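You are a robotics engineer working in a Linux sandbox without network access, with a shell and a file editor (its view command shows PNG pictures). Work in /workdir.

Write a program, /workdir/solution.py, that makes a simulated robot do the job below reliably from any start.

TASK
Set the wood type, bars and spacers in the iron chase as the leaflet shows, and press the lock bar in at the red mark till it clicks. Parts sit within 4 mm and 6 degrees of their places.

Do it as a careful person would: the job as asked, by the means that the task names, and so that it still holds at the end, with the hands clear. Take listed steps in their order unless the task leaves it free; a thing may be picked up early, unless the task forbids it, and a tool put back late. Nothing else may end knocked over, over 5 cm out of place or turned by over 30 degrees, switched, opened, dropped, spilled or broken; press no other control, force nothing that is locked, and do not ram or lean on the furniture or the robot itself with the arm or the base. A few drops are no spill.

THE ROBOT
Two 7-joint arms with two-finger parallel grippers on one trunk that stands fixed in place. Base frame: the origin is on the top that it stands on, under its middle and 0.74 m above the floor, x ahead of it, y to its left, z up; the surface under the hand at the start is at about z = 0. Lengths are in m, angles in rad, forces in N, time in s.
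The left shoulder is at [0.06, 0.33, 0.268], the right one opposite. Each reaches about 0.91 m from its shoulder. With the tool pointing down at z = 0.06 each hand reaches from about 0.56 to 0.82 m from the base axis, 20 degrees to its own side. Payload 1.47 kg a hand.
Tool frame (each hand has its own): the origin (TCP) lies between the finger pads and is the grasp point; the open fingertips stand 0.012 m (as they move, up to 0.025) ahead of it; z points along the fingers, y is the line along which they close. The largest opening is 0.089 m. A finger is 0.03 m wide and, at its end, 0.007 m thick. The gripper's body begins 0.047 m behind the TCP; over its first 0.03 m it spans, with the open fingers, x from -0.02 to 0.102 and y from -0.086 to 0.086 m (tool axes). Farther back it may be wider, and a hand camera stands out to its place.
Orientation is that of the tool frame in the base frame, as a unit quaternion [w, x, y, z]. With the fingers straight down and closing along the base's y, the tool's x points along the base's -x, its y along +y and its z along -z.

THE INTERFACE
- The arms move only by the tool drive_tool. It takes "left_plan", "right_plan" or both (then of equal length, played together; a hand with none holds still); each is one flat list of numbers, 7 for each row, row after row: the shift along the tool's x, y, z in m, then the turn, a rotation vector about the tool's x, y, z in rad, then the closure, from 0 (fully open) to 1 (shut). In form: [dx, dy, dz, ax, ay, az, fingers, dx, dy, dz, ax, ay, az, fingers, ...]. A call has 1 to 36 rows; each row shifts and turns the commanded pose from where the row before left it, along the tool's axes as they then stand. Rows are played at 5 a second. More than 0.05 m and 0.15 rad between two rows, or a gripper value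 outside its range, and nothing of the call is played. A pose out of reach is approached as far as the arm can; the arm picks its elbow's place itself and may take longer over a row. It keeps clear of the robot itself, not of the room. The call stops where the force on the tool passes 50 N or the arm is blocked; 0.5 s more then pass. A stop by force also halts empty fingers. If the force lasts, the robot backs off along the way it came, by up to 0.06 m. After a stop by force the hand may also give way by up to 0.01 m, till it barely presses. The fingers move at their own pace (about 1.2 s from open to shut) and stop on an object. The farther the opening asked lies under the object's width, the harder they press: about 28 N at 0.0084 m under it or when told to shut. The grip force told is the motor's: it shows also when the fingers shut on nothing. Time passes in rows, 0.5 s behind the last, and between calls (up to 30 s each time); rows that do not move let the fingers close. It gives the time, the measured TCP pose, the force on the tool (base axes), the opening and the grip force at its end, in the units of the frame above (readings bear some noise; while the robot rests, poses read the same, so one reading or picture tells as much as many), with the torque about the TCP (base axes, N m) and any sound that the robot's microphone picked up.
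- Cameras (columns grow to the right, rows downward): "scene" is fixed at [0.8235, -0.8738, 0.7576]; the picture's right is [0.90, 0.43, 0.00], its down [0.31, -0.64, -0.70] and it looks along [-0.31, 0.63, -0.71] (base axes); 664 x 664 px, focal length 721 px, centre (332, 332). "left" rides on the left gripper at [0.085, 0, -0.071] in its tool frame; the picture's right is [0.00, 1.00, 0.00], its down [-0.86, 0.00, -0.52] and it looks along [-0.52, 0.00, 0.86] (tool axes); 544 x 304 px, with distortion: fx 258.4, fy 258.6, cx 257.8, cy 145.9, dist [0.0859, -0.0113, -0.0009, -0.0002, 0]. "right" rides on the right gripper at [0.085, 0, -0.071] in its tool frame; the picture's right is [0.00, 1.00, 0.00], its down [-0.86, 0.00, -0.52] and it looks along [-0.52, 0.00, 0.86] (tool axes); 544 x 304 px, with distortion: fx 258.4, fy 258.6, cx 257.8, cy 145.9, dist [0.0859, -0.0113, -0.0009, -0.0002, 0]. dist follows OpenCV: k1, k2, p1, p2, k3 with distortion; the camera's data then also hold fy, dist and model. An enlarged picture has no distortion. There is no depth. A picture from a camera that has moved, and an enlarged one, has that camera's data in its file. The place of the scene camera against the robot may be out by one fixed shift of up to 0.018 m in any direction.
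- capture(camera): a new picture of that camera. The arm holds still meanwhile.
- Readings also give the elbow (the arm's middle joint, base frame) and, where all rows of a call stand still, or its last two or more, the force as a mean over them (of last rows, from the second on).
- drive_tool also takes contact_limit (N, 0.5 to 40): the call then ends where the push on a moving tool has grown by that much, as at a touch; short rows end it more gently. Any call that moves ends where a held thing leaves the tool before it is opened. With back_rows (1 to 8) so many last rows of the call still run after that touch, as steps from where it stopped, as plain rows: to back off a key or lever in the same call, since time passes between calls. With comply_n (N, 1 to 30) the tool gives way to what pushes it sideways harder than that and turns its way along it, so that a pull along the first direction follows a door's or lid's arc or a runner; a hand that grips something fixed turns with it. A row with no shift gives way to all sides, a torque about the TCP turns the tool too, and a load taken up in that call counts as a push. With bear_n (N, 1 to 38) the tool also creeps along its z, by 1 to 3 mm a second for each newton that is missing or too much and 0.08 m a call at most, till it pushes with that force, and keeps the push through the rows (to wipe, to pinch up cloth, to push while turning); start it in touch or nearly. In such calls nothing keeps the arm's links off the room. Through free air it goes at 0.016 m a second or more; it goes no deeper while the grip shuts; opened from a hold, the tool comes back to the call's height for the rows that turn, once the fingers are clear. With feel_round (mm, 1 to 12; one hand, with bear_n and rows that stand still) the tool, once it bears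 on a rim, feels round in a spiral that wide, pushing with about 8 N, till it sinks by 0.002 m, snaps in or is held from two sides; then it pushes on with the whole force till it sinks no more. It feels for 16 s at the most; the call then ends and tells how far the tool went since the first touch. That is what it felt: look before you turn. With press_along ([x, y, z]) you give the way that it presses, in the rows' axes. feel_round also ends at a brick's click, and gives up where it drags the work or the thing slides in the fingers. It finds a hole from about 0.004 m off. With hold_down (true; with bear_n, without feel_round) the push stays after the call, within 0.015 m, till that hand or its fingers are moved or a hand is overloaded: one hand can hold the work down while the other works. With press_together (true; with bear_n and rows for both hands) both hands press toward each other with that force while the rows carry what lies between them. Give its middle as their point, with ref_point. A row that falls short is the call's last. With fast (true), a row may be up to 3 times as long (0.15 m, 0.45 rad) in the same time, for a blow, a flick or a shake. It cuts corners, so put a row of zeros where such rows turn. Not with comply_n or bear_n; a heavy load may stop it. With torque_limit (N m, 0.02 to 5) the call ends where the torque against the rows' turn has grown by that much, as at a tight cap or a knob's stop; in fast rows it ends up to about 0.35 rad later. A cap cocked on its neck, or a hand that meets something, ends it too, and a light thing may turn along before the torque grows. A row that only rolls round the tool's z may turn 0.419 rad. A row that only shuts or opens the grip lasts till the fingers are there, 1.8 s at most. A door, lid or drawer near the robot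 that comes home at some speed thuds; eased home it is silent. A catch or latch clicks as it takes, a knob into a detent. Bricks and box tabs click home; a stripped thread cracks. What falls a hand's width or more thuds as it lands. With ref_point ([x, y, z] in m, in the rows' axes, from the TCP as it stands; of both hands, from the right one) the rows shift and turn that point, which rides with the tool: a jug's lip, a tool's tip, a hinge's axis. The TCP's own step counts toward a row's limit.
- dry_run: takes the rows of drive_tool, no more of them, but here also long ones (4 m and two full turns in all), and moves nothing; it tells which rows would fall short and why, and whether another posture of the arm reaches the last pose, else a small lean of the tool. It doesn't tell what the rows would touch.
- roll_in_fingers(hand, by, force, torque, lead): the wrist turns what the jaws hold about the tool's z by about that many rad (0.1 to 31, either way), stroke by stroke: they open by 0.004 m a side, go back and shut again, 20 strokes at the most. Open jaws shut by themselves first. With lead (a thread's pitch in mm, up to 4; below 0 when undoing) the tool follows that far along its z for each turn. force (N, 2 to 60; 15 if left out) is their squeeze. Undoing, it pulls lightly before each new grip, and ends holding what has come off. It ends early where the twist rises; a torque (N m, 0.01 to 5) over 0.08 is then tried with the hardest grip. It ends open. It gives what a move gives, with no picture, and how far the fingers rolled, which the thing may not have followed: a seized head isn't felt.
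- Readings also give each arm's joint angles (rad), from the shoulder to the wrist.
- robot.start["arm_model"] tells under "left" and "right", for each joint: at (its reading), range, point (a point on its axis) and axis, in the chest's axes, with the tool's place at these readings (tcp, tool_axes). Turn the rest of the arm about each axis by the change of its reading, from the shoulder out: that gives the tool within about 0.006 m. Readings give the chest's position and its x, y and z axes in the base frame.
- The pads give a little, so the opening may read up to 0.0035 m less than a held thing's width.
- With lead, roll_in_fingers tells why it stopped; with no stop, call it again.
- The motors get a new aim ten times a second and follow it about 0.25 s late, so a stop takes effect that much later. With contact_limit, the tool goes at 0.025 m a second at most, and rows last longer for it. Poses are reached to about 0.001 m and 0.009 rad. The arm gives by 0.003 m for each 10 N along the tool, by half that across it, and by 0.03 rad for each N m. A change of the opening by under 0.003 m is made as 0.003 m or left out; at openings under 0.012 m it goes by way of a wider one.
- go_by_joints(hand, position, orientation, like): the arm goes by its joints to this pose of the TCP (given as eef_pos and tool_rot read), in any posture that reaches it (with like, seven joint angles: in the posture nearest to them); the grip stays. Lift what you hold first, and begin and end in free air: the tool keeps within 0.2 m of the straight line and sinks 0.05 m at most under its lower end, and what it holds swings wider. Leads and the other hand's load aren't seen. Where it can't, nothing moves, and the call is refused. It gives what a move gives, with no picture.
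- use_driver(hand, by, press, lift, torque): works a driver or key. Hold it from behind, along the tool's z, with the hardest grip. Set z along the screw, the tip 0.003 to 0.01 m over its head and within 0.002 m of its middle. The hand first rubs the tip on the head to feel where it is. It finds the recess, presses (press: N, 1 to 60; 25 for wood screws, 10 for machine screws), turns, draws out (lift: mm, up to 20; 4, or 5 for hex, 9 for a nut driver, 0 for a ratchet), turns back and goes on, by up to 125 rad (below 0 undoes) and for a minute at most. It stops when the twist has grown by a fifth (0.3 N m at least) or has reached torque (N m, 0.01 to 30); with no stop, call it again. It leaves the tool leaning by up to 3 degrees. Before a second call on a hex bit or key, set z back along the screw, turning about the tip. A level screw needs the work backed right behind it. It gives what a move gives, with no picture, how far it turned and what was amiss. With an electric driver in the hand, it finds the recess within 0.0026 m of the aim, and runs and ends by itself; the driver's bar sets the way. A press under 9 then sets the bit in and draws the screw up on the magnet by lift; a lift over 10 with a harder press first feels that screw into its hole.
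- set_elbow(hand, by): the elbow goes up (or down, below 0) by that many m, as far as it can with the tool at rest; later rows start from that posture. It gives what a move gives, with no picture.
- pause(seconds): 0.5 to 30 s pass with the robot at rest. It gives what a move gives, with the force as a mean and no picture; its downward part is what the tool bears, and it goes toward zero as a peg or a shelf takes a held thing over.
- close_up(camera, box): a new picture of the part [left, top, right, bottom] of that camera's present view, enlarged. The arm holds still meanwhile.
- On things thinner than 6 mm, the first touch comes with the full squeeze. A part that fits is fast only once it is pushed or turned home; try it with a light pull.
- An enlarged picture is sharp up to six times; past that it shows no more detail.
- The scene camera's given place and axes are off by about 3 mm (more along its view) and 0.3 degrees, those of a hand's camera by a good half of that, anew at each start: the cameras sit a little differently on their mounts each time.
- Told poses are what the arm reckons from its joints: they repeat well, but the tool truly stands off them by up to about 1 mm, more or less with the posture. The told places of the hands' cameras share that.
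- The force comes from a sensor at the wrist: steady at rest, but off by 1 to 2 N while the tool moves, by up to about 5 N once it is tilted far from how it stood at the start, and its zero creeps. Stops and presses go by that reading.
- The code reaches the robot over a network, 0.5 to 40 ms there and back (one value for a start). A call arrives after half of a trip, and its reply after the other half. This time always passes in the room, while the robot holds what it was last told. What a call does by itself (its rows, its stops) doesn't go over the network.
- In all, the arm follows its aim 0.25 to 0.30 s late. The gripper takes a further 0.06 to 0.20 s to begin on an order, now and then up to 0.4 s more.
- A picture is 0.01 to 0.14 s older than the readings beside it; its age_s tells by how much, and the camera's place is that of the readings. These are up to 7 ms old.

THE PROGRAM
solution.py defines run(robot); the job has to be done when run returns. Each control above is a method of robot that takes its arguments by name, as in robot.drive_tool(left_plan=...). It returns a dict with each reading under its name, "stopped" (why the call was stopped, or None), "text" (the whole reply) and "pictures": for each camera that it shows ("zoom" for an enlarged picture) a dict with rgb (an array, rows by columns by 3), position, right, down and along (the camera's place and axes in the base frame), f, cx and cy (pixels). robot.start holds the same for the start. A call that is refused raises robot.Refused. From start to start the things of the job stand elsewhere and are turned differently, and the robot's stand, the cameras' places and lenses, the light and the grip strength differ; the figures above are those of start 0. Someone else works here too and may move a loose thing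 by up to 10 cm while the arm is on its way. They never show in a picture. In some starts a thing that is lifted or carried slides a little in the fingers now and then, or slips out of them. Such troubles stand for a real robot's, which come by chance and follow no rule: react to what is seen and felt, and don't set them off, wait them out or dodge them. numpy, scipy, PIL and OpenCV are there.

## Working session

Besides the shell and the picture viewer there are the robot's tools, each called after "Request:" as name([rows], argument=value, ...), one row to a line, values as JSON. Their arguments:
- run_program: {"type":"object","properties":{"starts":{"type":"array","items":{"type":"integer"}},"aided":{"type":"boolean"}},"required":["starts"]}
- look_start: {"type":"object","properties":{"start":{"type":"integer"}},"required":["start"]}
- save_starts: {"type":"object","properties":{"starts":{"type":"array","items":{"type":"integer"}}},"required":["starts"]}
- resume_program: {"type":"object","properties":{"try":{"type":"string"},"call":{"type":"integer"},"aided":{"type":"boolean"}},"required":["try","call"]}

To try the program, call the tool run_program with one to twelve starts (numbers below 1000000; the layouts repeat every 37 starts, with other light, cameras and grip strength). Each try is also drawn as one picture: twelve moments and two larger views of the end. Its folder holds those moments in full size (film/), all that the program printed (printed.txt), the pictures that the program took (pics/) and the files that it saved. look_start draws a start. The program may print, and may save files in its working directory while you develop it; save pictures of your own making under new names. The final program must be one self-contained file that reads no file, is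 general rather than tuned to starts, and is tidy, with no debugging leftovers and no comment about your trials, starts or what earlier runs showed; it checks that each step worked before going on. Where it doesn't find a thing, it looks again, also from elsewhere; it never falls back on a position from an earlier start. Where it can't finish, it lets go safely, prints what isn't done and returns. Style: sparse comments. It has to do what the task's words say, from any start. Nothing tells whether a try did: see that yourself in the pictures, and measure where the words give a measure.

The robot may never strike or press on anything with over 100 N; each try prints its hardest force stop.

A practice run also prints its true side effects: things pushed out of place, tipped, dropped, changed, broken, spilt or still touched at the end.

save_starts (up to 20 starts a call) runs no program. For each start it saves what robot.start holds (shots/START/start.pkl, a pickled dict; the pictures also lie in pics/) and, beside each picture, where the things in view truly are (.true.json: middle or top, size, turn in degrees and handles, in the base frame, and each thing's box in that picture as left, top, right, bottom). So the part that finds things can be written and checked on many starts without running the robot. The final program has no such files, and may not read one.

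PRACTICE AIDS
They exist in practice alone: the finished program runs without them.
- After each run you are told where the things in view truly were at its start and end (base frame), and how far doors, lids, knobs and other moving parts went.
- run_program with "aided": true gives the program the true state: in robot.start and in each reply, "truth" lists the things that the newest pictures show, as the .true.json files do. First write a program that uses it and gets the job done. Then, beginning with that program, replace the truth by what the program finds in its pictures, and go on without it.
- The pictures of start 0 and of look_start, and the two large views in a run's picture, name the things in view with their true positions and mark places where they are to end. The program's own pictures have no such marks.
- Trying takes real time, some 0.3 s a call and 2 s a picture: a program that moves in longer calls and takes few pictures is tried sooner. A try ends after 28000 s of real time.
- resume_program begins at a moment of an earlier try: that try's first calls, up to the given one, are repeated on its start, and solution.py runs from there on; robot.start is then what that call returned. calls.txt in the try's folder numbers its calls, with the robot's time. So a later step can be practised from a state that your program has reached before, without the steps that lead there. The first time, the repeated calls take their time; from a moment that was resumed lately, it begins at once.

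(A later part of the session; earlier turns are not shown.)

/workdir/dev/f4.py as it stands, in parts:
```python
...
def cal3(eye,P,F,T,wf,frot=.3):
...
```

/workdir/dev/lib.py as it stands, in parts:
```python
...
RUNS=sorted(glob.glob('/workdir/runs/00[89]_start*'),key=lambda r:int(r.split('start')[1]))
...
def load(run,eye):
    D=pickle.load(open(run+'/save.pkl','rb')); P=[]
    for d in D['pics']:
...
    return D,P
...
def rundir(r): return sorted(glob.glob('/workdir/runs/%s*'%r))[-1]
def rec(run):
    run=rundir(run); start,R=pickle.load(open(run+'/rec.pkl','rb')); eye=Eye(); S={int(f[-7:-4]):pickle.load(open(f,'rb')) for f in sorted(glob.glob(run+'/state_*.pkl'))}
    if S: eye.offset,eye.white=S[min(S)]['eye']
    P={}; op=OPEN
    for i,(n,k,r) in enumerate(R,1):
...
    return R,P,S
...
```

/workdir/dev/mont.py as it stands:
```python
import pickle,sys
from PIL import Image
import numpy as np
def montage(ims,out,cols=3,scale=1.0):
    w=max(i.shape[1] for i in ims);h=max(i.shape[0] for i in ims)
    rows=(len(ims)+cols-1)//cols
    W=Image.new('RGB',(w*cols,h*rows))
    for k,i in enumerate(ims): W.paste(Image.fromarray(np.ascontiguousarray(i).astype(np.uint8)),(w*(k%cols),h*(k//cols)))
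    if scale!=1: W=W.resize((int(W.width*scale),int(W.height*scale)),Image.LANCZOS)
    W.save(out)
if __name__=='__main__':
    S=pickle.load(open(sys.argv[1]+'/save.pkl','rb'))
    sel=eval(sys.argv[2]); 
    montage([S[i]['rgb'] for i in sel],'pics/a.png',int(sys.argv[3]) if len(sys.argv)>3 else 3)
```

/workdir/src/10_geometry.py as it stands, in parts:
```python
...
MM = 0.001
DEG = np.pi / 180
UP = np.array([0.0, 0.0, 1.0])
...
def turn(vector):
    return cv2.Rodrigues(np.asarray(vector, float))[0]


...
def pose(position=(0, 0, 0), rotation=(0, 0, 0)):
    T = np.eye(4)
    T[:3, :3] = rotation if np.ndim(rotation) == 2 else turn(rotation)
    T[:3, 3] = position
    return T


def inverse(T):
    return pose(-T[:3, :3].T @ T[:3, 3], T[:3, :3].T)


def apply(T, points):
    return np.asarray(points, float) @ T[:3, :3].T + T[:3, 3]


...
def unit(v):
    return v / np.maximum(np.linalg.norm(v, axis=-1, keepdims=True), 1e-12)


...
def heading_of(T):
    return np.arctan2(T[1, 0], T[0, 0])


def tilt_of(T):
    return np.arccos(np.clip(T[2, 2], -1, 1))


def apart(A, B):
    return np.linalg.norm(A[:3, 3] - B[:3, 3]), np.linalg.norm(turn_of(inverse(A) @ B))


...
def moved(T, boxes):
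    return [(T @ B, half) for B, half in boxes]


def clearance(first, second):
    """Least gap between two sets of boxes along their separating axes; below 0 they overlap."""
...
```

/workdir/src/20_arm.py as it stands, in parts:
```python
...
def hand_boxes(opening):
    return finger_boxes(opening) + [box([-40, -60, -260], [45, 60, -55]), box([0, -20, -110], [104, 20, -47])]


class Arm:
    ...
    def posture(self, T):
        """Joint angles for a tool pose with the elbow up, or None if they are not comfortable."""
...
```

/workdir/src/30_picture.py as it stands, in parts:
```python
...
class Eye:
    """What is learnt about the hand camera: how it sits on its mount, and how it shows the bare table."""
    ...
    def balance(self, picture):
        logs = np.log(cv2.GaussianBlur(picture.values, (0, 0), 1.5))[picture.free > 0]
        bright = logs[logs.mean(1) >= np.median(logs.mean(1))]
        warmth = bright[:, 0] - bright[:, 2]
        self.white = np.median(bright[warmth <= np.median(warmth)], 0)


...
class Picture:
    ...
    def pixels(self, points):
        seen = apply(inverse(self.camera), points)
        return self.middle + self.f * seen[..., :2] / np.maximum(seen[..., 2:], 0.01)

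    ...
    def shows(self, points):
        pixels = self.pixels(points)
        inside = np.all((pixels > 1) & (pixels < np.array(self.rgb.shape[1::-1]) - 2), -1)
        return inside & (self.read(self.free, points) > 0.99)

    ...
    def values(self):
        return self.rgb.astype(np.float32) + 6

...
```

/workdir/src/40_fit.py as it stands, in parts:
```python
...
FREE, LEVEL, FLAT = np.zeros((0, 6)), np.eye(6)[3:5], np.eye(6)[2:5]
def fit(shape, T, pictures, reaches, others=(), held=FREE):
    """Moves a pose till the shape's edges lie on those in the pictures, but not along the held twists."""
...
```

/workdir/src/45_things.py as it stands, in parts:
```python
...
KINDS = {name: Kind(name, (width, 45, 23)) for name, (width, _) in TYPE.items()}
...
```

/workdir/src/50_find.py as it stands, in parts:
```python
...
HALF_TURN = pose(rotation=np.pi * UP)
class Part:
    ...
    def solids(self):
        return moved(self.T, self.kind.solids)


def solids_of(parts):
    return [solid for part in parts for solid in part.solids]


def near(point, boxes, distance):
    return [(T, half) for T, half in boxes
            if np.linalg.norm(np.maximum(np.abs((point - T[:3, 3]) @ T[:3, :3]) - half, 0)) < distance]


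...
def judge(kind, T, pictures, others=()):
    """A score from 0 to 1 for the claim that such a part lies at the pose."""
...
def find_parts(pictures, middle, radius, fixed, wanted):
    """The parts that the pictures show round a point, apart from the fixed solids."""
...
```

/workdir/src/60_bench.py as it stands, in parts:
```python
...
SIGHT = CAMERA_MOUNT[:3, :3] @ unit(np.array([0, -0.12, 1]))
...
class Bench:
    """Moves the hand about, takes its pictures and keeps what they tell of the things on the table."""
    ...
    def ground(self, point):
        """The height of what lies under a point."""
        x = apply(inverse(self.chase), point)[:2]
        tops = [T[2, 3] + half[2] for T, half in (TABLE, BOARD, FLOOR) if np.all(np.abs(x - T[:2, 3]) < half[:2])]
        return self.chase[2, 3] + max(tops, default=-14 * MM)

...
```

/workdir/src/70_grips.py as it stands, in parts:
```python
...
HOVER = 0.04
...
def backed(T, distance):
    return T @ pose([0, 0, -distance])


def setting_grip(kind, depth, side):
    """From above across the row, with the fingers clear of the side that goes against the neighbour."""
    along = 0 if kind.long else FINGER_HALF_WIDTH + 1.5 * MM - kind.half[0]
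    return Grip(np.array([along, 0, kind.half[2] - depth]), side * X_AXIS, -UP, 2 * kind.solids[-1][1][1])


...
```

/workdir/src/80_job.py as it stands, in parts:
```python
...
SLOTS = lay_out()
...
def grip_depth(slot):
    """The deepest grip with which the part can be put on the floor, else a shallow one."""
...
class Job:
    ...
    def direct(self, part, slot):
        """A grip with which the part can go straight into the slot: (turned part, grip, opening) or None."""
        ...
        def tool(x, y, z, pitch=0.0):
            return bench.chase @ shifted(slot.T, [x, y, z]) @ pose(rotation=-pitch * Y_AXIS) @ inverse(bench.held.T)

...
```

```bash
cd /workdir; cat dev/hook.py dev/lib.py dev/build.sh; tail -30 runs/013_start0/log.txt | cut -c1-260
```

```text
# ================= dev hook
import pickle, traceback, time
np.set_printoptions(precision=1, suppress=True, linewidth=220)
LOG = open('log.txt', 'w'); REC = []; JOB = [None]
def log(*a): print(*a, file=LOG, flush=True)
class Spy:
    def __init__(s, robot): s.r = robot; s.start = robot.start; s.Refused = robot.Refused; s.n = 0
    def __getattr__(s, name):
        def call(**k):
            r = getattr(s.r, name)(**k); s.n += 1
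            REC.append((name, k, r))
            if name != 'close_up':
                side = 'right'
                extra = {x: v for x, v in k.items() if 'plan' not in x and x not in ('position', 'orientation', 'like')}
                snd = [l for l in r['text'].split('\n') if 'sound' in l.lower() or 'heard' in l.lower()]
                if r.get('stopped') or snd or name != 'drive_tool': log('      #%d' % s.n, name, extra, 'STOP', (r.get('stopped') or '').split(';')[0].replace('(right hand): the force on the tool changed by as much as was asked', 'touch'), snd, r.get('right_contact_force'))
            return r
        return call
def rel(T, C):
    L = inverse(C) @ T
    return '%s %s' % (L[:3, 3] * 1e3, turn_of(L) / DEG)
def wrapm(cls, name, after=None):
    f = getattr(cls, name)
    def g(self, *a, **k):
        try: r = f(self, *a, **k)
        except Trouble as e:
            if not getattr(e, 'seen', 0): log('   #%d %s TROUBLE %s' % (JOB[0].robot.n, name, e))
            e.seen = 1; raise
        if after: after(self, r, *a, **k)
        return r
    setattr(cls, name, g)
def N(): return '#%d' % JOB[0].robot.n
def parts_text(b, parts): return ' '.join('%s(%.0f,%.0f,%.0f t%.0f %.2f)' % (p.kind.name, *(apply(inverse(b.chase), p.place) * 1e3), tilt_of(p.T) / DEG, p.score) for p in parts)
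CH0 = [None]
def a_chase(b, r): CH0[0] = b.chase.copy(); log(N(), 'chase', b.chase[:3, 3] * 1e3, '%.2f' % (heading_of(b.chase) / DEG), 'eye', b.eye.offset[:3, 3] * 1e3, turn_of(b.eye.offset) / DEG)
wrapm(Bench, 'find_chase', a_chase)
wrapm(Bench, 'survey', lambda b, r, *a: log(N(), 'survey', len(b.loose), parts_text(b, b.loose)))
wrapm(Bench, 'follow_chase', lambda b, r, P, others=(): log('  ', N(), 'follow', r, rel(b.chase, CH0[0]), '%.2f %d' % support(CHASE, b.chase, P, solids_of([*b.loose, *b.set.values()]) + list(others))))
wrapm(Job, 'seek', lambda j, r, slot: log(N(), 't=%.0f' % j.arm.reply['clock'], 'SLOT', SLOTS.index(slot), parts_text(j.bench, [r[0]]), 'loose', len(j.bench.loose), 'q', j.arm.read('joint angles')))
def a_pick(j, r, part, grip, opening, pics): log('  ', N(), 'picked', 'open %.1f width %.1f read %.1f' % (opening * 1e3, grip.width * 1e3, j.arm.opening * 1e3), 'lean %.0f' % (180 - tilt_of(j.arm.aim) / DEG), 'hold', j.bench.held.place * 1e3); j.hold0 = j.bench.held.T.copy()
wrapm(Job, 'pick', a_pick)
def a_held(j, p):
    h = j.bench.held; T = fit(h.kind.shape, p.tool @ j.hold0, [p], (4, 3, 2, 1.5, 1, .8, .6, .6), held=np.r_[0, 0, 0, p.tool[:3, 0]][None])
    log('  ', N(), 'held', rel(h.T, j.hold0), '%.2f' % h.score, ' free', rel(inverse(p.tool) @ T, j.hold0), '%.2f' % judge(h.kind, T, [p]))
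wrapm(Job, 'see_held', a_held)
wrapm(Bench, 'feel_floor', lambda b, r: log(N(), 'floor', r))
wrapm(Job, 'release', lambda j, r: log('  ', N(), 'released', rel(r.T, j.bench.chase @ (SLOTS[len(j.bench.set)].T if len(j.bench.set) < 16 and j.bench.in_chase(r.place) else np.eye(4)))))
wrapm(Job, 'push', lambda j, r, slot: log('  ', N(), 'pushed', rel(j.bench.set[slot].T, j.bench.chase @ slot.T), 'opening %.1f' % (j.arm.opening * 1e3)))
def a_inspect(j, r):
    b = j.bench
    log('  ', N(), 'inspect', ' '.join('%s(%.1f,%.1f,%.1f|%.2f)' % (p.kind.name[:2], *((inverse(b.chase @ s.T) @ p.T)[:2, 3] * 1e3), wrap(2 * heading_of(inverse(b.chase) @ p.T)) / 2 / DEG, p.score) for s, p in b.set.items()))
    pickle.dump(dict(chase=b.chase, c0=CH0[0], loose=[(p.kind.name, p.T, p.score) for p in b.loose], set=[(SLOTS.index(s), p.T) for s, p in b.set.items()], eye=(b.eye.offset, b.eye.white), aim=j.arm.aim, asked=j.arm.asked), open('state_%03d.pkl' % j.robot.n, 'wb'))
wrapm(Job, 'inspect', a_inspect)
for _n in ('lower', 'put_down', 'move_aside', 'press', 'fill'): wrapm(Job, _n)
wrapm(Job, 'recover', lambda j, r: log(N(), 'recovered', parts_text(j.bench, j.bench.loose)))
_init = Job.__init__
def _i(self, robot): JOB[0] = self; _init(self, robot)
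Job.__init__ = _i
_run = run
def run(robot):
    spy = Spy(robot); t = time.time()
    try: _run(spy)
    except Exception: log(traceback.format_exc()); print(traceback.format_exc()[-300:])
    finally:
        log('real %.0f s' % (time.time() - t))
        pickle.dump((robot.start, REC), open('rec.pkl', 'wb'))
import sys,glob,pickle,time,json; sys.path.insert(0,'/workdir/dev')
from mont import montage
for _f in sorted(glob.glob('/workdir/src/*.py')): exec(compile(open(_f).read(),_f,'exec'))
np.set_printoptions(precision=2,suppress=True,linewidth=200)
RUNS=sorted(glob.glob('/workdir/runs/00[89]_start*'),key=lambda r:int(r.split('start')[1]))
def undist(d):
    if 'dist' not in d: return d
    K=np.array([[d['f'],0,d['cx']-.5],[0,d['fy'],d['cy']-.5],[0,0,1]]); K2=K.copy(); K2[1,1]=d['f']
    e=dict(d); e['rgb']=cv2.undistort(d['rgb'],K,np.array(d['dist']),None,K2); return e
def load(run,eye):
    D=pickle.load(open(run+'/save.pkl','rb')); P=[]
    for d in D['pics']:
        p=Picture(undist(d),eye,d['tool'][:3,3],d['opening']); p.tag=d['tag']; P.append(p)
    return D,P
def dots(im,px,col,s=1):
    for u in px:
        if np.all(np.abs(u)<5000): cv2.circle(im,(int((u[0]+.5)*s*16-8),int((u[1]+.5)*s*16-8)),10,col,-1,cv2.LINE_AA,4)
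def big(p,s=1): return cv2.resize(p.rgb,None,fx=s,fy=s,interpolation=cv2.INTER_CUBIC).copy()
def kind_of(t):
    n=t['name']
    return KINDS[n[-1].upper()] if 'letter' in n else KINDS['spacer'] if 'spacer' in n else KINDS['lock'] if 'lock' in n else KINDS['bar'] if 'bar' in n else None
def truth_pose(t): return pose(t['centre'],[0,0,t['yaw']*DEG])
def draw(im,p,shape,T,col=(0,255,0),s=1,others=()):
    X,g,o,w=edges_seen(p,shape,T,0.001,others)
    if len(X): dots(im,p.pixels(X),col,s)
def rundir(r): return sorted(glob.glob('/workdir/runs/%s*'%r))[-1]
def rec(run):
    run=rundir(run); start,R=pickle.load(open(run+'/rec.pkl','rb')); eye=Eye(); S={int(f[-7:-4]):pickle.load(open(f,'rb')) for f in sorted(glob.glob(run+'/state_*.pkl'))}
    if S: eye.offset,eye.white=S[min(S)]['eye']
    P={}; op=OPEN
    for i,(n,k,r) in enumerate(R,1):
        if 'right_grip_width' in r: op=r['right_grip_width']; tcp=np.array(r['right_eef_pos'])
        if n=='close_up' and k['camera']=='right': P[i]=Picture(r['pictures']['zoom'],eye,tcp,op)
    return R,P,S
def wire(im,p,boxes,col,s=1):
    for T,h in boxes:
        c=p.pixels(apply(T,CORNERS*h))
        for i in range(8):
            for b in (1,2,4):
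                if i&b==0: cv2.line(im,tuple(((c[i]+.5)*s*16-8).astype(int)),tuple(((c[i|b]+.5)*s*16-8).astype(int)),col,1,cv2.LINE_AA,4)
#!/bin/sh
cd /workdir; if [ "$1" = final ]; then cat src/*.py > solution.py; else cat src/*.py dev/hook.py > solution.py; fi; python3 -m py_compile solution.py && wc -l solution.py
   #307 picked open 63.0 width 45.0 read 44.8 lean 3 hold [-3.8  0.  22.5]
   #309 held [ 0.6 -0.1  0. ] [ 0.  -0.   1.5] 0.61  free [ 0.9 -0.1  0.2] [ 0.  -3.4  0.9] 0.72
   #309 follow True [ 0.4 -0.3  0. ] [-0.   0.  -0.3] 0.93 108
      #311 drive_tool {'contact_limit': 4.0} STOP stopped in row 13 touch [] [0.1, 0.0, 0.7]
      #312 drive_tool {'contact_limit': 3.0} STOP stopped in row 4 touch [] [1.0, -0.6, 0.3]
   #314 released [  0.3 -10.7   1.5] [ 0.  -0.   0.1]
   #320 pushed [ 0.3  0.9 -0. ] [0. 0. 0.] opening 0.0
   #322 follow True [ 0.5 -0.2  0. ] [-0.  0. -0.] 0.90 236
   #322 inspect ba(0.9,0.6,-0.0|0.96) sp(-1.0,1.2,-0.0|0.97) N(-0.4,0.3,-0.3|0.59) E(-1.0,0.4,0.3|0.69) P(-0.9,0.5,-0.5|0.70) O(-0.7,0.9,-1.5|0.78) sp(-0.5,1.0,-0.4|0.85) ba(0.2,0.7,0.2|0.80) O(-0.7,0.6,-1.2|0.68)
#326 t=549 SLOT 9 I(-355,43,7 t0 0.84) loose 10 q [ 0.5  0.1  0.5  2.2 -0.4  1.   2. ]
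   #326 fill TROUBLE the I cannot be taken
#331 recovered S(-141,122,6 t0 0.86) bar(-230,-37,3 t0 0.82) U(-228,109,6 t0 0.81) spacer(-47,-105,10 t8 0.78) lock(230,-106,6 t0 0.82) T(165,12,7 t0 0.81) spacer(160,-76,37 t8 0.71) D(227,108,7 t0 0.73) I(-355,42,7 t0 0.86) spacer(-374,55,10 t12 0.69)
#335 t=560 SLOT 9 I(-355,42,7 t0 0.90) loose 10 q [ 0.6 -0.4  0.6  2.6 -0.1  0.9  1.9]
   #335 fill TROUBLE the I cannot be taken
#340 recovered S(-141,122,6 t0 0.86) bar(-230,-37,3 t0 0.82) U(-228,109,6 t0 0.81) spacer(-47,-105,10 t8 0.78) lock(230,-106,6 t0 0.82) T(165,12,7 t0 0.81) spacer(160,-76,37 t8 0.71) D(227,108,7 t0 0.73) I(-355,43,7 t0 0.87)
#344 t=570 SLOT 9 I(-355,42,7 t0 0.86) loose 10 q [ 0.6 -0.4  0.6  2.6 -0.1  0.9  1.9]
   #344 fill TROUBLE the I cannot be taken
#349 recovered S(-141,122,6 t0 0.86) bar(-230,-37,3 t0 0.82) U(-228,109,6 t0 0.81) spacer(-47,-105,10 t8 0.78) lock(230,-106,6 t0 0.82) T(165,12,7 t0 0.81) spacer(160,-76,37 t8 0.71) D(227,108,7 t0 0.73) I(-355,43,7 t0 0.86)
#353 t=580 SLOT 9 I(-355,42,7 t0 0.86) loose 10 q [ 0.6 -0.4  0.6  2.6 -0.1  0.9  1.9]
   #353 fill TROUBLE the I cannot be taken
#358 recovered S(-141,122,6 t0 0.86) bar(-230,-37,3 t0 0.82) U(-228,109,6 t0 0.81) spacer(-47,-105,10 t8 0.78) lock(230,-106,6 t0 0.82) T(165,12,7 t0 0.81) spacer(160,-76,37 t8 0.71) D(227,108,7 t0 0.73) I(-355,43,7 t0 0.88)
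#362 t=590 SLOT 9 I(-355,43,7 t0 0.88) loose 10 q [ 0.5 -0.4  0.6  2.6 -0.1  0.9  1.9]
   #362 fill TROUBLE the I cannot be taken
#367 recovered S(-141,122,6 t0 0.86) bar(-230,-37,3 t0 0.82) U(-228,109,6 t0 0.81) spacer(-47,-105,10 t8 0.78) lock(230,-106,6 t0 0.82) T(165,12,7 t0 0.81) spacer(160,-76,37 t8 0.71) D(227,108,7 t0 0.73) I(-355,43,7 t0 0.88)
#371 t=601 SLOT 9 I(-355,43,7 t0 0.86) loose 10 q [ 0.4  0.1  0.6  2.2 -0.4  1.   2. ]
   #371 fill TROUBLE the I cannot be taken
#376 recovered S(-141,122,6 t0 0.86) bar(-230,-37,3 t0 0.82) U(-228,109,6 t0 0.81) spacer(-47,-105,10 t8 0.78) lock(230,-106,6 t0 0.82) T(165,12,7 t0 0.81) spacer(160,-76,37 t8 0.71) D(227,108,7 t0 0.73) I(-355,42,7 t0 0.84)
#380 t=611 SLOT 9 I(-355,42,7 t0 0.85) loose 10 q [ 0.5 -0.4  0.6  2.6 -0.   0.9  1.9]
   #380 fill TROUBLE the I cannot be taken
real 570 s
```

```bash
cd /workdir; cat > dev/t2.py <<'EOF'
from lib import *
run=rundir('013_start0'); start,R=pickle.load(open(run+'/rec.pkl','rb'))
R,P,S=rec('013_start0')
class Rob: pass
r=Rob(); r.start=start
j=Job(r); b=j.bench
s=S[max(S)]; b.chase=s['chase']; b.loose=[Part(KINDS[n],T,sc) for n,T,sc in s['loose']]
b.set={SLOTS[i]:Part(SLOTS[i].kind,T) for i,T in s['set']}
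print(j.arm.limits)
for p in b.loose: print(p.kind.name,apply(inverse(b.chase),p.place)*1e3,p.place,heading_of(inverse(b.chase)@p.T)/DEG,p.score)
I=[p for p in b.loose if p.kind.name=='I'][0]
for flip,side in product((np.eye(4),HALF_TURN),(1,-1)):
    g=setting_grip(I.kind,grip_depth(SLOTS[9]),side); tool=I.T@flip@g.T
    others=near(I.place,b.solids(but=I),0.2)
    print(j.arm.posture(tool), j.arm.posture(b.chase@SLOTS[9].T@g.T), clearance(moved(tool,hand_boxes(g.width)),others))
EOF
cd dev; python3 t2.py; ls ../runs/013_start0/ ../runs/013_start0/film | head -40
```

```text
[[-3.05  3.05]
 [-2.02  2.06]
 [-3.05  3.05]
 [-0.05  3.16]
 [-3.05  3.05]
 [-1.66  3.11]
 [-3.05  3.05]]
S [-141.06  121.55    6.48] [ 0.51 -0.13  0.02] 133.4588338486677 0.8610380124467006
I [-355.13   42.15    8.19] [ 0.3  -0.03  0.02] -177.2136213235801 0.8260366245812975
bar [-230.21  -37.22    3.49] [ 0.33 -0.18  0.02] -179.9450865488957 0.8216751914317729
U [-228.5   108.93    6.5 ] [ 0.43 -0.08  0.02] 4.116382307041697 0.8103473240858139
spacer [ -47.03 -105.38    9.73] [ 0.41 -0.36  0.02] 89.85997799037256 0.7766622517719038
lock [ 230.44 -106.04    6.  ] [ 0.61 -0.55  0.02] 162.97144049407586 0.8187709970165151
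T [164.54  12.06   6.5 ] [ 0.64 -0.42  0.02] 129.21244011666485 0.8132415583827634
spacer [159.91 -76.22  37.2 ] [ 0.58 -0.48  0.05] 78.38137282464133 0.7082294096693564
D [227.42 108.2    6.5 ] [ 0.76 -0.4   0.02] 3.043629660143483 0.7258291890502468
[ 0.91  0.08  0.    2.56  0.06  0.52 -1.55] [0.05 0.18 0.   2.42 0.   0.55 0.84] 0.011988190189699504
[0.91 0.08 0.   2.56 0.06 0.52 1.6 ] [ 0.05  0.18  0.    2.42  0.    0.55 -2.31] 0.011988190189699504
[0.86 0.08 0.   2.56 0.06 0.52 1.54] [0.05 0.18 0.   2.42 0.   0.55 0.84] 0.011440577950514315
[ 0.86  0.08  0.    2.56  0.06  0.52 -1.6 ] [ 0.05  0.18  0.    2.42  0.    0.55 -2.31] 0.011440577950514315
../runs/013_start0/:
calls.txt
film
film.png
log.txt
pics
printed.txt
rec.pkl
solution.py
state_066.pkl
state_092.pkl
state_132.pkl
state_172.pkl
state_197.pkl
state_222.pkl
state_256.pkl
state_283.pkl
state_322.pkl

../runs/013_start0/film:
00_0s.png
01_35s.png
02_60s.png
03_89s.png
04_114s.png
05_153s.png
06_196s.png
07_253s.png
08_315s.png
09_417s.png
10_516s.png
11_611s.png
```

```bash
cd /workdir; cat >> dev/t2.py <<'EOF'
print(j.direct(I,SLOTS[9]))
g=setting_grip(I.kind,grip_depth(SLOTS[9]),1); tool=I.T@g.T
print(tool, [j.arm.posture(T) for T in (tool,backed(tool,HOVER))], grip_depth(SLOTS[9]), g.width)
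for o in g.width+np.array([18,13,9,6])*MM:
    hand=[solid for back in (0,HOVER/2) for solid in moved(backed(tool,back),hand_boxes(o))]
    print(o,clearance(hand,near(I.place,b.solids(but=I),0.2)),clearance(hand,I.solids))
EOF
cd dev; python3 t2.py | tail -12; grep -n "SLOT" ../runs/013_start0/log.txt | head -12
```

```text
(array([[1., 0., 0., 0.],
       [0., 1., 0., 0.],
       [0., 0., 1., 0.],
       [0., 0., 0., 1.]]), <lib.Grip object at 0x7fa0daf85a30>, np.float64(0.063))
[[-0.74  0.67 -0.03  0.29]
 [ 0.67  0.74  0.   -0.03]
 [ 0.03 -0.02 -1.    0.04]
 [ 0.    0.    0.    1.  ]] [array([ 0.91,  0.08,  0.  ,  2.56,  0.06,  0.52, -1.55]), array([ 0.9 , -0.03,  0.  ,  2.54,  0.05,  0.65, -1.54])] 0.012 0.045
0.063 0.014968949051519844 0.008999999999999987
0.057999999999999996 0.013962602952054268 0.006499999999999995
0.054 0.013259398078028924 0.004499999999999983
0.051 0.012788862524845934 0.0029999999999999957
6:#43 t=82 SLOT 0 bar(-194,-95,4 t0 0.90) loose 17 q [ 0.5 -1.1  0.1  3.1 -0.2  1.1  1.5]
14:#71 t=130 SLOT 1 spacer(165,85,3 t3 0.91) loose 16 q [ 0.2  1.  -0.5  0.9  0.1  1.4  1.7]
23:#96 t=169 SLOT 2 N(324,27,7 t3 0.87) loose 15 q [ 0.   1.  -0.3  0.9  0.1  1.1  0.7]
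28:#111 t=196 SLOT 2 N(148,-246,-1 t3 0.90) loose 16 q [-0.5  0.5 -0.1  1.7 -0.1  1.2  2.6]
37:#136 t=234 SLOT 3 E(-283,78,7 t0 0.82) loose 14 q [ 0.3  0.1  0.6  2.2 -0.2  1.1  2.8]
41:#151 t=264 SLOT 3 E(251,-245,-2 t0 0.86) loose 14 q [ 0.   0.4 -0.5  1.9 -0.1  1.   1.9]
49:#176 t=300 SLOT 4 P(-163,53,8 t3 0.84) loose 13 q [ 0.3 -0.2  0.3  2.5 -0.2  0.6  0.8]
57:#201 t=338 SLOT 5 O(-232,18,7 t0 0.77) loose 12 q [ 0.1  0.   0.5  2.2  0.2  1.1 -2.5]
65:#234 t=391 SLOT 6 spacer(228,31,3 t1 0.92) loose 11 q [ 0.2  0.6 -0.3  1.6  0.   0.8  0.6]
73:#260 t=433 SLOT 7 bar(230,-37,4 t0 0.88) loose 11 q [-0.1  0.3 -0.2  2.  -0.1  0.6  0.5]
81:#287 t=479 SLOT 8 O(310,102,7 t0 0.84) loose 10 q [-0.4  1.1 -0.   0.8  0.5  1.1 -1.2]
85:#301 t=511 SLOT 8 O(150,-246,-2 t4 0.84) loose 10 q [-0.3 -0.1 -0.4  2.4  0.3  0.8 -1.8]
```

View /workdir/runs/013_start0/film/11_611s.png

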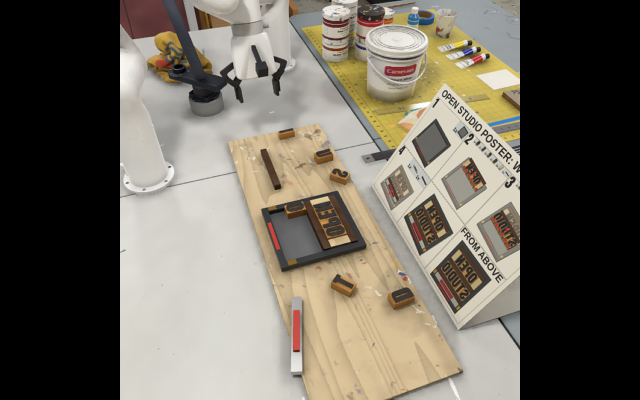

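```bash
cd /workdir; tail -22 runs/013_start1/log.txt | cut -c1-330; cat > dev/t3.py <<'EOF'
from lib import *
run=rundir('013_start1'); start,R=pickle.load(open(run+'/rec.pkl','rb'))
for i,(n,k,r) in enumerate(R,1):
    if i>=492 and n!='close_up': print(i,n,{x:v for x,v in k.items() if 'plan' not in x},len(k.get('right_plan',[]))//7,r['right_eef_pos'],r['right_contact_force'],r['right_grip_width'],(r['stopped'] or '')[:30])
print(R[504][2]['text'])
import collections
for s in range(20):
    t=json.load(open(glob.glob('/workdir/shots/%d/pics/*scene*.true.json'%s)[0]))
    t=t if isinstance(t,list) else t.get('things',t)
    if s in (0,16): print(s,[(x['name']) for x in t]); print([x for x in t if x['name'].endswith('U') or 'chase' in x['name']])
EOF
cd dev; python3 t3.py; ls ../runs | grep 009
```

```text
   #459 held [ 0.5  0.1 -0. ] [-0.  -0.   0.1] 0.86  free [ 2.9 -0.8 10.3] [ 0.  -7.1 -0.6] 0.84
   #459 follow True [-0.8  0.5 -0. ] [-0. -0. -0.] 0.87 133
   #466 released [  0.1 -10.9   4.7] [-0.2 -0.1  0. ]
   #472 pushed [ 0.1  1.1 -0. ] [0. 0. 0.] opening 32.9
      #474 go_by_joints {'hand': 'right'} STOP  [] [0.4, 0.5, 1.0]
   #475 follow True [-0.1  0.1 -0. ] [-0. -0.  0.] 0.90 267
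   #475 inspect ba(0.4,0.6,0.0|0.95) sp(-0.8,1.1,-0.1|1.00) N(-0.9,1.0,0.2|0.55) E(-1.2,1.1,-0.4|0.67) P(-0.4,1.0,1.6|0.76) O(0.0,1.0,-0.1|0.76) sp(0.6,0.9,0.4|0.92) ba(0.5,1.4,-0.0|0.96) O(-0.6,1.9,1.5|0.65) I(-1.3,1.3,-0.4|0.52) D(-0.8,1.3,3.6|0.64) U(-0.4,1.6,1.7|0.62) T(-1.1,1.2,-0.2|0.78) S(-1.1,1.4,-0.6|0.84) ba(0.4,1.9,-0
#479 t=779 SLOT 15 lock(262,-132,4 t12 0.85) loose 3 q [-0.3  0.4 -0.2  1.8 -0.1  0.7  0.8]
   #485 picked open 30.0 width 12.0 read 11.8 lean 12 hold [ 0.1  0.  30.1]
   #487 held [-0.   0.1 -0. ] [-0.  -0.  -0.1] 0.79  free [-0.1  0.1 -0.3] [-0.   0.2 -0.1] 0.79
   #487 follow True [-0.4  0.4 -0.1] [-0.  -0.  -0.1] 0.81 114
      #494 drive_tool {'contact_limit': 4.0} STOP stopped in row 5 touch [] [3.2, -1.9, -1.3]
   #496 released [-0.1 -0.3  5. ] [-0.1 -0.4  0. ]
   #498 follow True [-0.  -0.1 -0.1] [-0. -0. -0.] 0.90 227
   #498 inspect ba(0.3,0.6,0.1|0.94) sp(-0.7,1.1,-0.1|1.00) N(-0.7,1.1,0.5|0.54) E(-1.3,1.2,-0.5|0.70) P(-0.8,1.0,0.7|0.68) O(-0.1,1.2,-0.2|0.76) sp(0.6,1.0,0.2|0.96) ba(0.5,1.4,-0.0|0.95) O(-0.5,1.8,3.1|0.63) I(-1.5,2.1,0.5|0.54) D(-0.8,1.3,3.5|0.63) U(-0.4,1.8,1.5|0.70) T(-1.0,1.6,0.8|0.80) S(-1.0,1.6,-0.2|0.84) ba(1.4,0.2,0.1
      #501 drive_tool {'contact_limit': 5} STOP stopped in row 19 touch [] [0.3, 0.4, 1.5]
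      #502 drive_tool {'contact_limit': 15} STOP stopped in row 10 touch [] [-0.4, 0.5, 2.4]
      #503 drive_tool {'contact_limit': 25} STOP stopped in row 14 touch [] [-0.5, 0.8, 2.7]
      #504 drive_tool {'contact_limit': 35} STOP  ['heard: snap'] [-9.5, 3.9, 26.5]
   #508 follow True [ 0.1  0.1 -0.1] [-0. -0. -0.] 0.91 223
   #508 inspect ba(0.3,0.7,0.1|0.96) sp(-0.9,1.1,-0.1|1.00) N(-0.4,1.1,1.2|0.55) E(-1.1,1.2,0.8|0.71) P(-0.8,1.2,0.0|0.68) O(-0.0,1.3,-0.1|0.76) sp(0.6,1.0,0.1|0.95) ba(0.4,1.5,0.1|0.96) O(-0.2,1.9,4.6|0.65) I(-1.6,1.9,0.5|0.54) D(-0.9,1.4,3.6|0.64) U(-0.6,1.9,1.9|0.65) T(-1.1,1.7,1.0|0.81) S(-1.1,1.6,-0.3|0.83) ba(1.6,0.5,0.1|0
real 764 s
492 drive_tool {'contact_limit': 3.0} 3 [0.5053, -0.397, 0.0692] [1.6, -0.8, -0.3] 0.0118 
493 drive_tool {'contact_limit': 4.0} 2 [0.5058, -0.3984, 0.0659] [2.3, -1.0, 0.9] 0.0118 
494 drive_tool {'contact_limit': 4.0} 5 [0.5053, -0.3988, 0.0603] [3.2, -1.9, -1.3] 0.0118 stopped in row 5 (right hand):
495 drive_tool {} 1 [0.5048, -0.3978, 0.0612] [0.4, 0.4, 0.8] 0.0163 
496 drive_tool {} 4 [0.5055, -0.3978, 0.0857] [0.4, 0.3, 0.6] 0.0163 
497 drive_tool {} 8 [0.5565, -0.3492, 0.1478] [0.4, 0.3, 0.8] 0.0888 
499 drive_tool {} 1 [0.5562, -0.3496, 0.1477] [0.5, 0.3, 0.9] 0.0 
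500 drive_tool {} 8 [0.5042, -0.3996, 0.0763] [0.5, 0.4, 0.8] 0.0 
501 drive_tool {'contact_limit': 5} 28 [0.5054, -0.3994, 0.0616] [0.3, 0.4, 1.5] 0.0 stopped in row 19 (right hand)
502 drive_tool {'contact_limit': 15} 14 [0.5054, -0.3994, 0.0616] [-0.4, 0.5, 2.4] 0.0 stopped in row 10 (right hand)
503 drive_tool {'contact_limit': 25} 14 [0.5055, -0.3993, 0.0616] [-0.5, 0.8, 2.7] 0.0 stopped in row 14 (right hand)
504 drive_tool {'contact_limit': 35} 14 [0.505, -0.3996, 0.0603] [-9.5, 3.9, 26.5] 0.0 
505 drive_tool {} 5 [0.5039, -0.4005, 0.089] [0.4, 0.5, 0.7] 0.0 
506 drive_tool {} 7 [0.5558, -0.3494, 0.1464] [0.7, 0.6, 0.9] 0.0888 
507 drive_tool {} 2 [0.5565, -0.3516, 0.1487] [0.5, 0.5, 0.6] 0.0888 
clock: 823.4
left_eef_pos: [0.3313, 0.3603, 0.4198]
left_tool_rot: [0.0, 0.0, 1.0, 0.0]
left_contact_force: [0.0, 0.5, 0.2]
left_torque: [-0.07, 0.0, 0.01]
left_grip_width: 0.0888
left_finger_force: 0.1
left_joint angles: [0.482, -0.688, -0.335, 2.03, -0.215, 1.766, -2.965]
left_elbow: [-0.063, 0.4139, 0.5259]
right_eef_pos: [0.5039, -0.4005, 0.089]
right_tool_rot: [-0.001, 0.924, -0.382, 0.0]
right_contact_force: [0.4, 0.5, 0.7]
right_torque: [-0.08, 0.1, 0.0]
right_grip_width: 0.0
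right_finger_force: 21.0
right_joint angles: [-0.134, 0.148, -0.024, 2.302, 0.007, 0.691, 0.621]
right_elbow: [0.154, -0.3439, 0.5499]
right joints allow a turn about the tool's z of: [2.443, -3.665]
chest position: [0.0001, -0.0001, 0.2679]
chest axes: [[1.0, 0.0, 0.0], [0.0, 1.0, 0.0], [0.0, 0.0, 1.0]]
0 ['furniture bar', 'blank spacer', 'poster letter o', 'poster letter p', 'poster letter e', 'poster letter n', 'blank spacer', 'furniture bar', 'poster letter s', 'poster letter t', 'poster letter u', 'poster letter d', 'poster letter i', 'poster letter o', 'furniture bar', 'lock bar']
[]
16 ['furniture bar', 'blank spacer', 'poster letter o', 'poster letter p', 'poster letter n', 'blank spacer', 'furniture bar', 'poster letter s', 'poster letter t', 'poster letter u', 'poster letter d', 'poster letter i', 'poster letter o', 'furniture bar', 'lock bar', 'iron chase']
[{'name': 'iron chase', 'centre': [0.484, -0.35, 0.019], 'size': [0.178, 0.19, 0.019], 'yaw': -45.0, 'tilt': 0, 'foot_top_z': [0.009, 0.028], 'box': [256, 259, 426, 406]}]
009_start1
009_start10
009_start12
009_start16
009_start17
009_start3
009_start4
009_start6
009_start7
009_start8
```

```bash
cd /workdir; cat > dev/t4.py <<'EOF'
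from lib import *
cal=pickle.load(open('/workdir/dev/cal3.pkl','rb')); print(type(cal), list(cal)[:3] if hasattr(cal,'keys') else len(cal))
run=[r for r in RUNS if r.endswith('start16')][0]
eye=Eye(); v=cal[run]; print([type(x) for x in v], v if len(v)<4 else '')
D,P=load(run,eye)
print([ (t['name'],t['centre'],t.get('tilt'),t['yaw'],t['size']) for t in D['truth'] if t.get('tilt',0)>5 or t['name'].endswith(' u')] if isinstance(D['truth'],list) else D['truth'].keys())
print([(i,p.tag,p.rgb.shape) for i,p in enumerate(P)])
EOF
cd dev; python3 t4.py; cat d1.py | head -40
```

```text
<class 'dict'> ['/workdir/runs/008_start0', '/workdir/runs/009_start1', '/workdir/runs/009_start3']
[<class 'numpy.ndarray'>, <class 'numpy.ndarray'>] (array([[ 0.71,  0.71,  0.  ,  0.48],
       [-0.71,  0.71,  0.  , -0.35],
       [ 0.  ,  0.  ,  1.  ,  0.01],
       [ 0.  ,  0.  ,  0.  ,  1.  ]]), array([[ 1.  , -0.  ,  0.  ,  0.  ],
       [ 0.  ,  1.  ,  0.  ,  0.  ],
       [-0.  , -0.  ,  1.  , -0.01],
       [ 0.  ,  0.  ,  0.  ,  1.  ]]))
[('poster letter u', [0.225, -0.023, 0.013], 90, 173.0, [0.027, 0.045, 0.023])]
[(0, 'over', (304, 544, 3)), (1, 'cal', (304, 544, 3)), (2, 'calz', (307, 544, 3)), (3, 'cal', (304, 544, 3)), (4, 'calz', (307, 544, 3)), (5, 'cal', (304, 544, 3)), (6, 'calz', (307, 544, 3)), (7, 'cal', (304, 544, 3)), (8, 'calz', (307, 544, 3)), (9, 'cal', (304, 544, 3)), (10, 'calz', (307, 544, 3)), (11, 'cal', (304, 544, 3)), (12, 'sur', (304, 544, 3)), (13, 'surz', (307, 544, 3)), (14, 'surz', (307, 544, 3)), (15, 'surz', (307, 544, 3)), (16, 'surz', (307, 544, 3)), (17, 'sur', (304, 544, 3)), (18, 'surz', (307, 544, 3)), (19, 'surz', (307, 544, 3)), (20, 'surz', (307, 544, 3)), (21, 'surz', (307, 544, 3)), (22, 'sur', (304, 544, 3)), (23, 'surz', (307, 544, 3)), (24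, 'surz', (307, 544, 3)), (25, 'surz', (307, 544, 3)), (26, 'surz', (307, 544, 3)), (27, 'sur', (304, 544, 3)), (28, 'surz', (307, 544, 3)), (29, 'surz', (307, 544, 3)), (30, 'surz', (307, 544, 3)), (31, 'surz', (307, 544, 3)), (32, 'sur', (304, 544, 3)), (33, 'surz', (307, 544, 3)), (34, 'surz', (307, 544, 3)), (35, 'surz', (307, 544, 3)), (36, 'surz', (307, 544, 3)), (37, 'sur', (304, 544, 3)), (38, 'surz', (307, 544, 3)), (39, 'surz', (307, 544, 3)), (40, 'surz', (307, 544, 3)), (41, 'surz', (307, 544, 3))]
from lib import *
cal=pickle.load(open('dev/cal2.pkl','rb')); fits=pickle.load(open('dev/fits.pkl','rb'))
def report(parts,ref):
    used=set(); sc=[]
    for n,T,s,t in ref:
        m=[p for p in parts if np.linalg.norm(p.place-T[:3,3])<0.012]
        if not m: print('   MISS',n,T[:3,3],t); continue
        p=m[0]; used.add(p); a=apart(p.T,T)[1]
        if p.kind.two_way: a=min(a,apart(p.T@HALF_TURN,T)[1])
        sc.append(p.score)
        if p.kind.name!=n or a>5*DEG or apart(p.T,T)[0]>.004 or p.score<.62: print('   OFF',n,p.kind.name,(p.place-T[:3,3])*1e3,'%.0f deg'%(a/DEG),'tilt',t,'%.2f'%p.score)
    for p in parts:
        if p not in used: print('   FALSE',p.kind.name,p.place,'tilt %.0f'%(tilt_of(p.T)/DEG),'%.2f'%p.score)
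    return sc
if __name__=='__main__':
  for run in RUNS:
    eye=Eye(); D,P=load(run,eye); C,eye.offset=cal[run]; eye.balance(P[0]); t=time.time()
    V=[p for p in P if p.tag=='sur']
    parts=find_parts(V,apply(C,[0,0,.015]),0.5,moved(C,WALLS),lambda x:apply(inverse(C),x)[...,1]<0.17)
    print(run[-7:],len(parts),'%.1fs'%(time.time()-t)); sc=report(parts,fits[run]); print('      min %.2f med %.2f'%(min(sc),np.median(sc)))
```

```bash
cd /workdir; cat > dev/t4.py <<'EOF'
from lib import *
cal=pickle.load(open('/workdir/dev/cal3.pkl','rb'))
run=[r for r in RUNS if r.endswith('start16')][0]
eye=Eye(); D,P=load(run,eye); C,eye.offset=cal[run]; eye.balance(P[0])
X=np.array([0.225,-0.023,0.013]); print(apply(inverse(C),X))
ims=[]
for i,p in enumerate(P):
    if p.shows(X[None])[0]:
        u=p.pixels(X[None])[0]; r=0.05*p.f/np.linalg.norm(X-p.origin)
        M=np.array([[r/150,0,u[0]-r],[0,r/150,u[1]-r]]); im=cv2.warpAffine(p.rgb,M,(300,300),flags=cv2.WARP_INVERSE_MAP|cv2.INTER_CUBIC)
        cv2.putText(im,'%d %s'%(i,p.tag),(3,15),0,.5,(255,0,0),1); ims.append(im)
print(len(ims))
cv2.imwrite('/workdir/dev/o.png',np.hstack(ims[:4])[...,::-1])
EOF
cd dev; python3 t4.py
```

```text
[-0.41  0.05 -0.  ]
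6
```

View /workdir/dev/o.png

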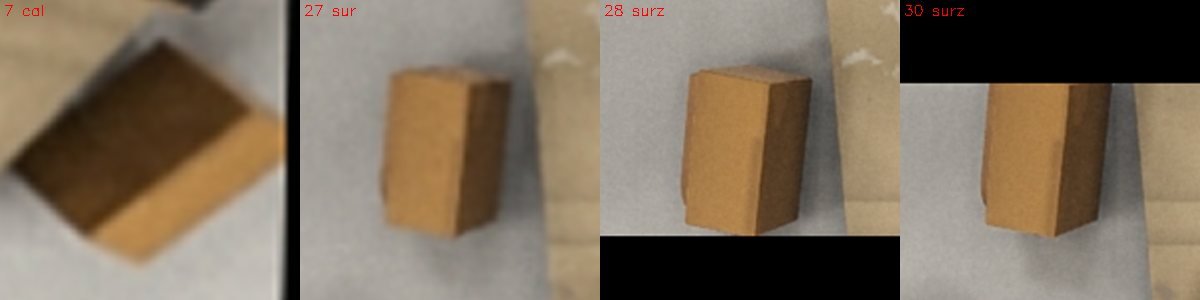

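```bash
cd /workdir; cat > dev/t5.py <<'EOF'
from lib import *
class Rob: pass
def looks(name):
    run=rundir(name); start,R=pickle.load(open(run+'/rec.pkl','rb')); R,P,S=rec(name)
    full=[i for i in P if R[i-1][1]['box']==[0,0,544,304]]
    pairs=[(a,b) for a,b in zip(full,full[1:]) if b-a<=3 and 0.08<np.linalg.norm(P[a].origin-P[b].origin)<0.17 and apart(P[a].tool,P[b].tool)[1]<0.03]
    r=Rob(); r.start=start
    for a,b in pairs:
        bench=Bench(r); prev=[k for k in S if k<a]; s=S[max(prev)] if prev else S[min(S)]
        bench.chase=s['chase']; bench.set={SLOTS[i]:Part(SLOTS[i].kind,T) for i,T in s['set']} if prev else {}
        d=np.linalg.norm(P[a].origin-P[b].origin)/0.54
        target=(P[a].origin+P[b].origin)/2+d*P[a].tool[:3,:3]@SIGHT
        yield a,bench,[P[a],P[b]],target,d
if __name__=='__main__':
  for name in sys.argv[1:]:
    for a,bench,pics,target,d in looks(name):
        middle=np.r_[target[:2],bench.chase[2,3]+15*MM]
        found=find_parts(pics,middle,d,bench.fixed+solids_of(bench.set.values()),lambda x:apply(inverse(bench.chase),x)[...,1]<0.2)
        out=[]
        for part in found:
            T,kind=part.T,part.kind
            axis=np.abs(T[2,:3]).argmax(); up,rise=T[:3,axis]*np.sign(T[2,axis]),bench.ground(part.place)+kind.half[axis]-T[2,3]
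            others=near(part.place,bench.solids(but=part),0.11); sc=[]
            for held,r in ((FLAT,rise),(LEVEL,0)):
                T2=pose(part.place+r*UP,turn(unit(np.cross(up,UP))*np.arccos(min(up[2],1)))@T[:3,:3])
                T2=fit(kind.shape,T2,pics,(3,2,1.5,1,1),others,held); sc.append(judge(kind,T2,pics,others))
            if kind.name=='spacer' or sc[0]<part.score-0.06: out.append('%s(%.0f,%.0f r%.1f t%.0f %.2f F%.2f L%.2f)'%(kind.name[:2],*(apply(inverse(bench.chase),part.place)[:2]*1e3),rise*1e3,tilt_of(T)/DEG,part.score,*sc))
        print(a,len(found),' '.join(out))
EOF
cd dev; python3 t5.py 013_start0 013_start1
```

```text
25 7 T(165,12 r-0.5 t3 0.80 F0.73 L0.74) sp(229,30 r-0.6 t1 0.84 F0.84 L0.84)
27 7 N(325,25 r3.9 t1 0.83 F0.73 L0.82) ba(235,-27 r-19.3 t11 0.88 F0.19 L0.76) sp(229,30 r-0.2 t2 0.83 F0.82 L0.82) sp(165,84 r-0.4 t5 0.84 F0.79 L0.79)
29 6 ba(231,-37 r-2.1 t2 0.81 F0.73 L0.78) sp(229,30 r0.4 t1 0.91 F0.84 L0.92) sp(165,85 r-0.0 t2 0.85 F0.84 L0.84)
33 7 ba(-194,-95 r-1.2 t3 0.84 F0.78 L0.80) I(-354,43 r-1.9 t5 0.75 F0.65 L0.66)
35 10 ba(-194,-96 r1.1 t2 0.94 F0.82 L0.97) ba(-229,-38 r3.6 t3 0.98 F0.84 L0.98) sp(-182,134 r-20.1 t12 0.76 F0.59 L0.65) sp(-98,131 r-28.7 t11 0.76 F0.61 L0.65)
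37 5 U(-226,109 r-0.7 t3 0.89 F0.81 L0.81) ba(-229,-36 r-2.0 t1 0.82 F0.73 L0.81)
41 7 sp(-189,122 r-3.8 t8 0.70 F0.56 L0.69)
69 4 sp(165,85 r0.3 t3 0.91 F0.81 L0.91) sp(229,30 r2.5 t2 0.99 F0.91 L0.96)
94 7 N(324,27 r-0.3 t3 0.87 F0.80 L0.80) sp(227,31 r-0.0 t1 0.87 F0.87 L0.87)
109 3 lo(227,-109 r-4.0 t6 0.64 F0.51 L0.55) N(148,-246 r-1.3 t3 0.90 F0.83 L0.85) sp(30,-123 r-30.7 t26 0.80 F0.43 L0.66)
134 5 S(-140,121 r0.8 t1 0.90 F0.79 L0.90) I(-355,42 r-1.7 t2 0.83 F0.76 L0.80)
149 2 
174 6 P(-163,53 r-1.0 t3 0.84 F0.76 L0.78)
199 5 ba(-230,-37 r-1.6 t2 0.94 F0.85 L0.92)
224 1 sp(27,-105 r-15.6 t5 0.77 F0.52 L0.73)
228 3 sp(-41,-105 r-9.8 t9 0.77 F0.64 L0.71)
232 5 D(228,108 r0.2 t2 0.89 F0.82 L0.87) sp(228,31 r0.6 t1 0.92 F0.79 L0.92)
258 4 
285 3 
299 1 O(150,-246 r-0.9 t4 0.84 F0.77 L0.78)
324 2 sp(-371,38 r-14.8 t20 0.71 F0.55 L0.56)
326 1 
329 2 sp(-374,55 r-6.8 t12 0.69 F0.42 L0.59)
331 1 
333 2 sp(-371,38 r-15.7 t17 0.74 F0.52 L0.49)
335 1 
338 1 
342 2 sp(-372,39 r-10.6 t19 0.73 F0.61 L0.59)
344 1 
347 1 
351 2 sp(-371,38 r-15.1 t18 0.75 F0.48 L0.51)
353 1 
356 1 
360 2 sp(-371,38 r-15.4 t17 0.74 F0.47 L0.54)
362 1 
365 1 
367 1 
369 2 sp(-371,38 r-14.3 t19 0.74 F0.58 L0.55)
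371 1 
374 1 
376 1 
378 2 sp(-371,38 r-15.8 t17 0.78 F0.51 L0.53)
25 9 lo(262,-131 r-8.3 t14 0.70 F0.44 L0.60) ba(230,-37 r-1.3 t2 0.92 F0.81 L0.88) N(319,48 r-1.5 t2 0.78 F0.71 L0.76) T(160,31 r-2.3 t4 0.88 F0.78 L0.80) sp(159,108 r1.3 t1 0.97 F0.95 L0.97) sp(228,31 r-0.2 t4 0.81 F0.78 L0.79) sp(185,-74 r-28.1 t7 0.71 F0.50 L0.66)
29 6 ba(231,-37 r-1.5 t0 0.88 F0.80 L0.88) lo(263,-131 r-8.0 t15 0.70 F0.45 L0.64) sp(228,31 r-0.0 t2 0.89 F0.86 L0.86) sp(160,108 r-0.4 t1 0.83 F0.85 L0.85)
33 8 I(-269,39 r-1.6 t3 0.85 F0.79 L0.79) sp(-307,-105 r-10.4 t19 0.74 F0.45 L0.57)
35 9 ba(-230,-37 r1.8 t4 0.98 F0.88 L0.98) sp(-148,133 r-18.1 t8 0.79 F0.59 L0.64) sp(-96,131 r-29.0 t9 0.79 F0.63 L0.63)
37 6 O(-228,31 r-1.0 t3 0.87 F0.80 L0.81)
41 8 lo(263,-131 r-7.7 t15 0.75 F0.49 L0.63) D(227,108 r-0.7 t3 0.85 F0.78 L0.79) T(159,31 r-0.5 t6 0.87 F0.78 L0.78) sp(228,31 r-0.2 t2 0.90 F0.86 L0.86) sp(160,108 r0.1 t1 0.91 F0.92 L0.94) sp(168,-76 r-37.7 t9 0.74 F0.36 L0.62)
69 1 lo(263,-131 r-5.6 t10 0.73 F0.64 L0.68)
73 5 T(160,30 r-0.3 t3 0.90 F0.82 L0.83) sp(160,108 r-0.2 t0 0.86 F0.85 L0.85) sp(229,31 r-0.0 t1 0.89 F0.85 L0.84) sp(173,-63 r-12.4 t26 0.68 F0.24 L0.52)
98 4 sp(227,31 r0.3 t1 0.90 F0.80 L0.92)
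113 1 
138 3 E(-345,92 r-1.3 t3 0.86 F0.78 L0.80) P(-203,121 r-2.5 t3 0.80 F0.72 L0.75)
163 4 P(-160,31 r-1.3 t3 0.80 F0.74 L0.75)
188 7 I(-269,38 r-5.1 t2 0.84 F0.77 L0.83) sp(-117,131 r-19.1 t9 0.73 F0.48 L0.53)
213 4 sp(-138,141 r-18.9 t5 0.80 F0.39 L0.67)
217 5 lo(263,-131 r-8.1 t15 0.79 F0.25 L0.61) D(228,108 r-1.5 t3 0.87 F0.78 L0.80) sp(228,31 r-0.2 t1 0.86 F0.87 L0.87)
243 6 ba(-223,-109 r-0.8 t3 0.91 F0.84 L0.85) sp(-168,115 r-26.5 t8 0.82 F0.46 L0.63)
270 3 T(161,30 r-2.5 t4 0.90 F0.81 L0.78)
284 1 
309 4 
334 2 D(228,107 r-0.7 t4 0.84 F0.76 L0.76) T(160,31 r-1.6 t4 0.93 F0.81 L0.81)
348 2 D(50,-245 r-1.0 t4 0.91 F0.82 L0.84) I(-1,-14 r-8.7 t21 0.47 F0.28 L0.40)
373 3 sp(-176,117 r-29.1 t10 0.69 F0.31 L0.55)
398 2 
423 1 
449 1 
477 1 lo(262,-132 r-7.4 t12 0.85 F0.39 L0.63)
```

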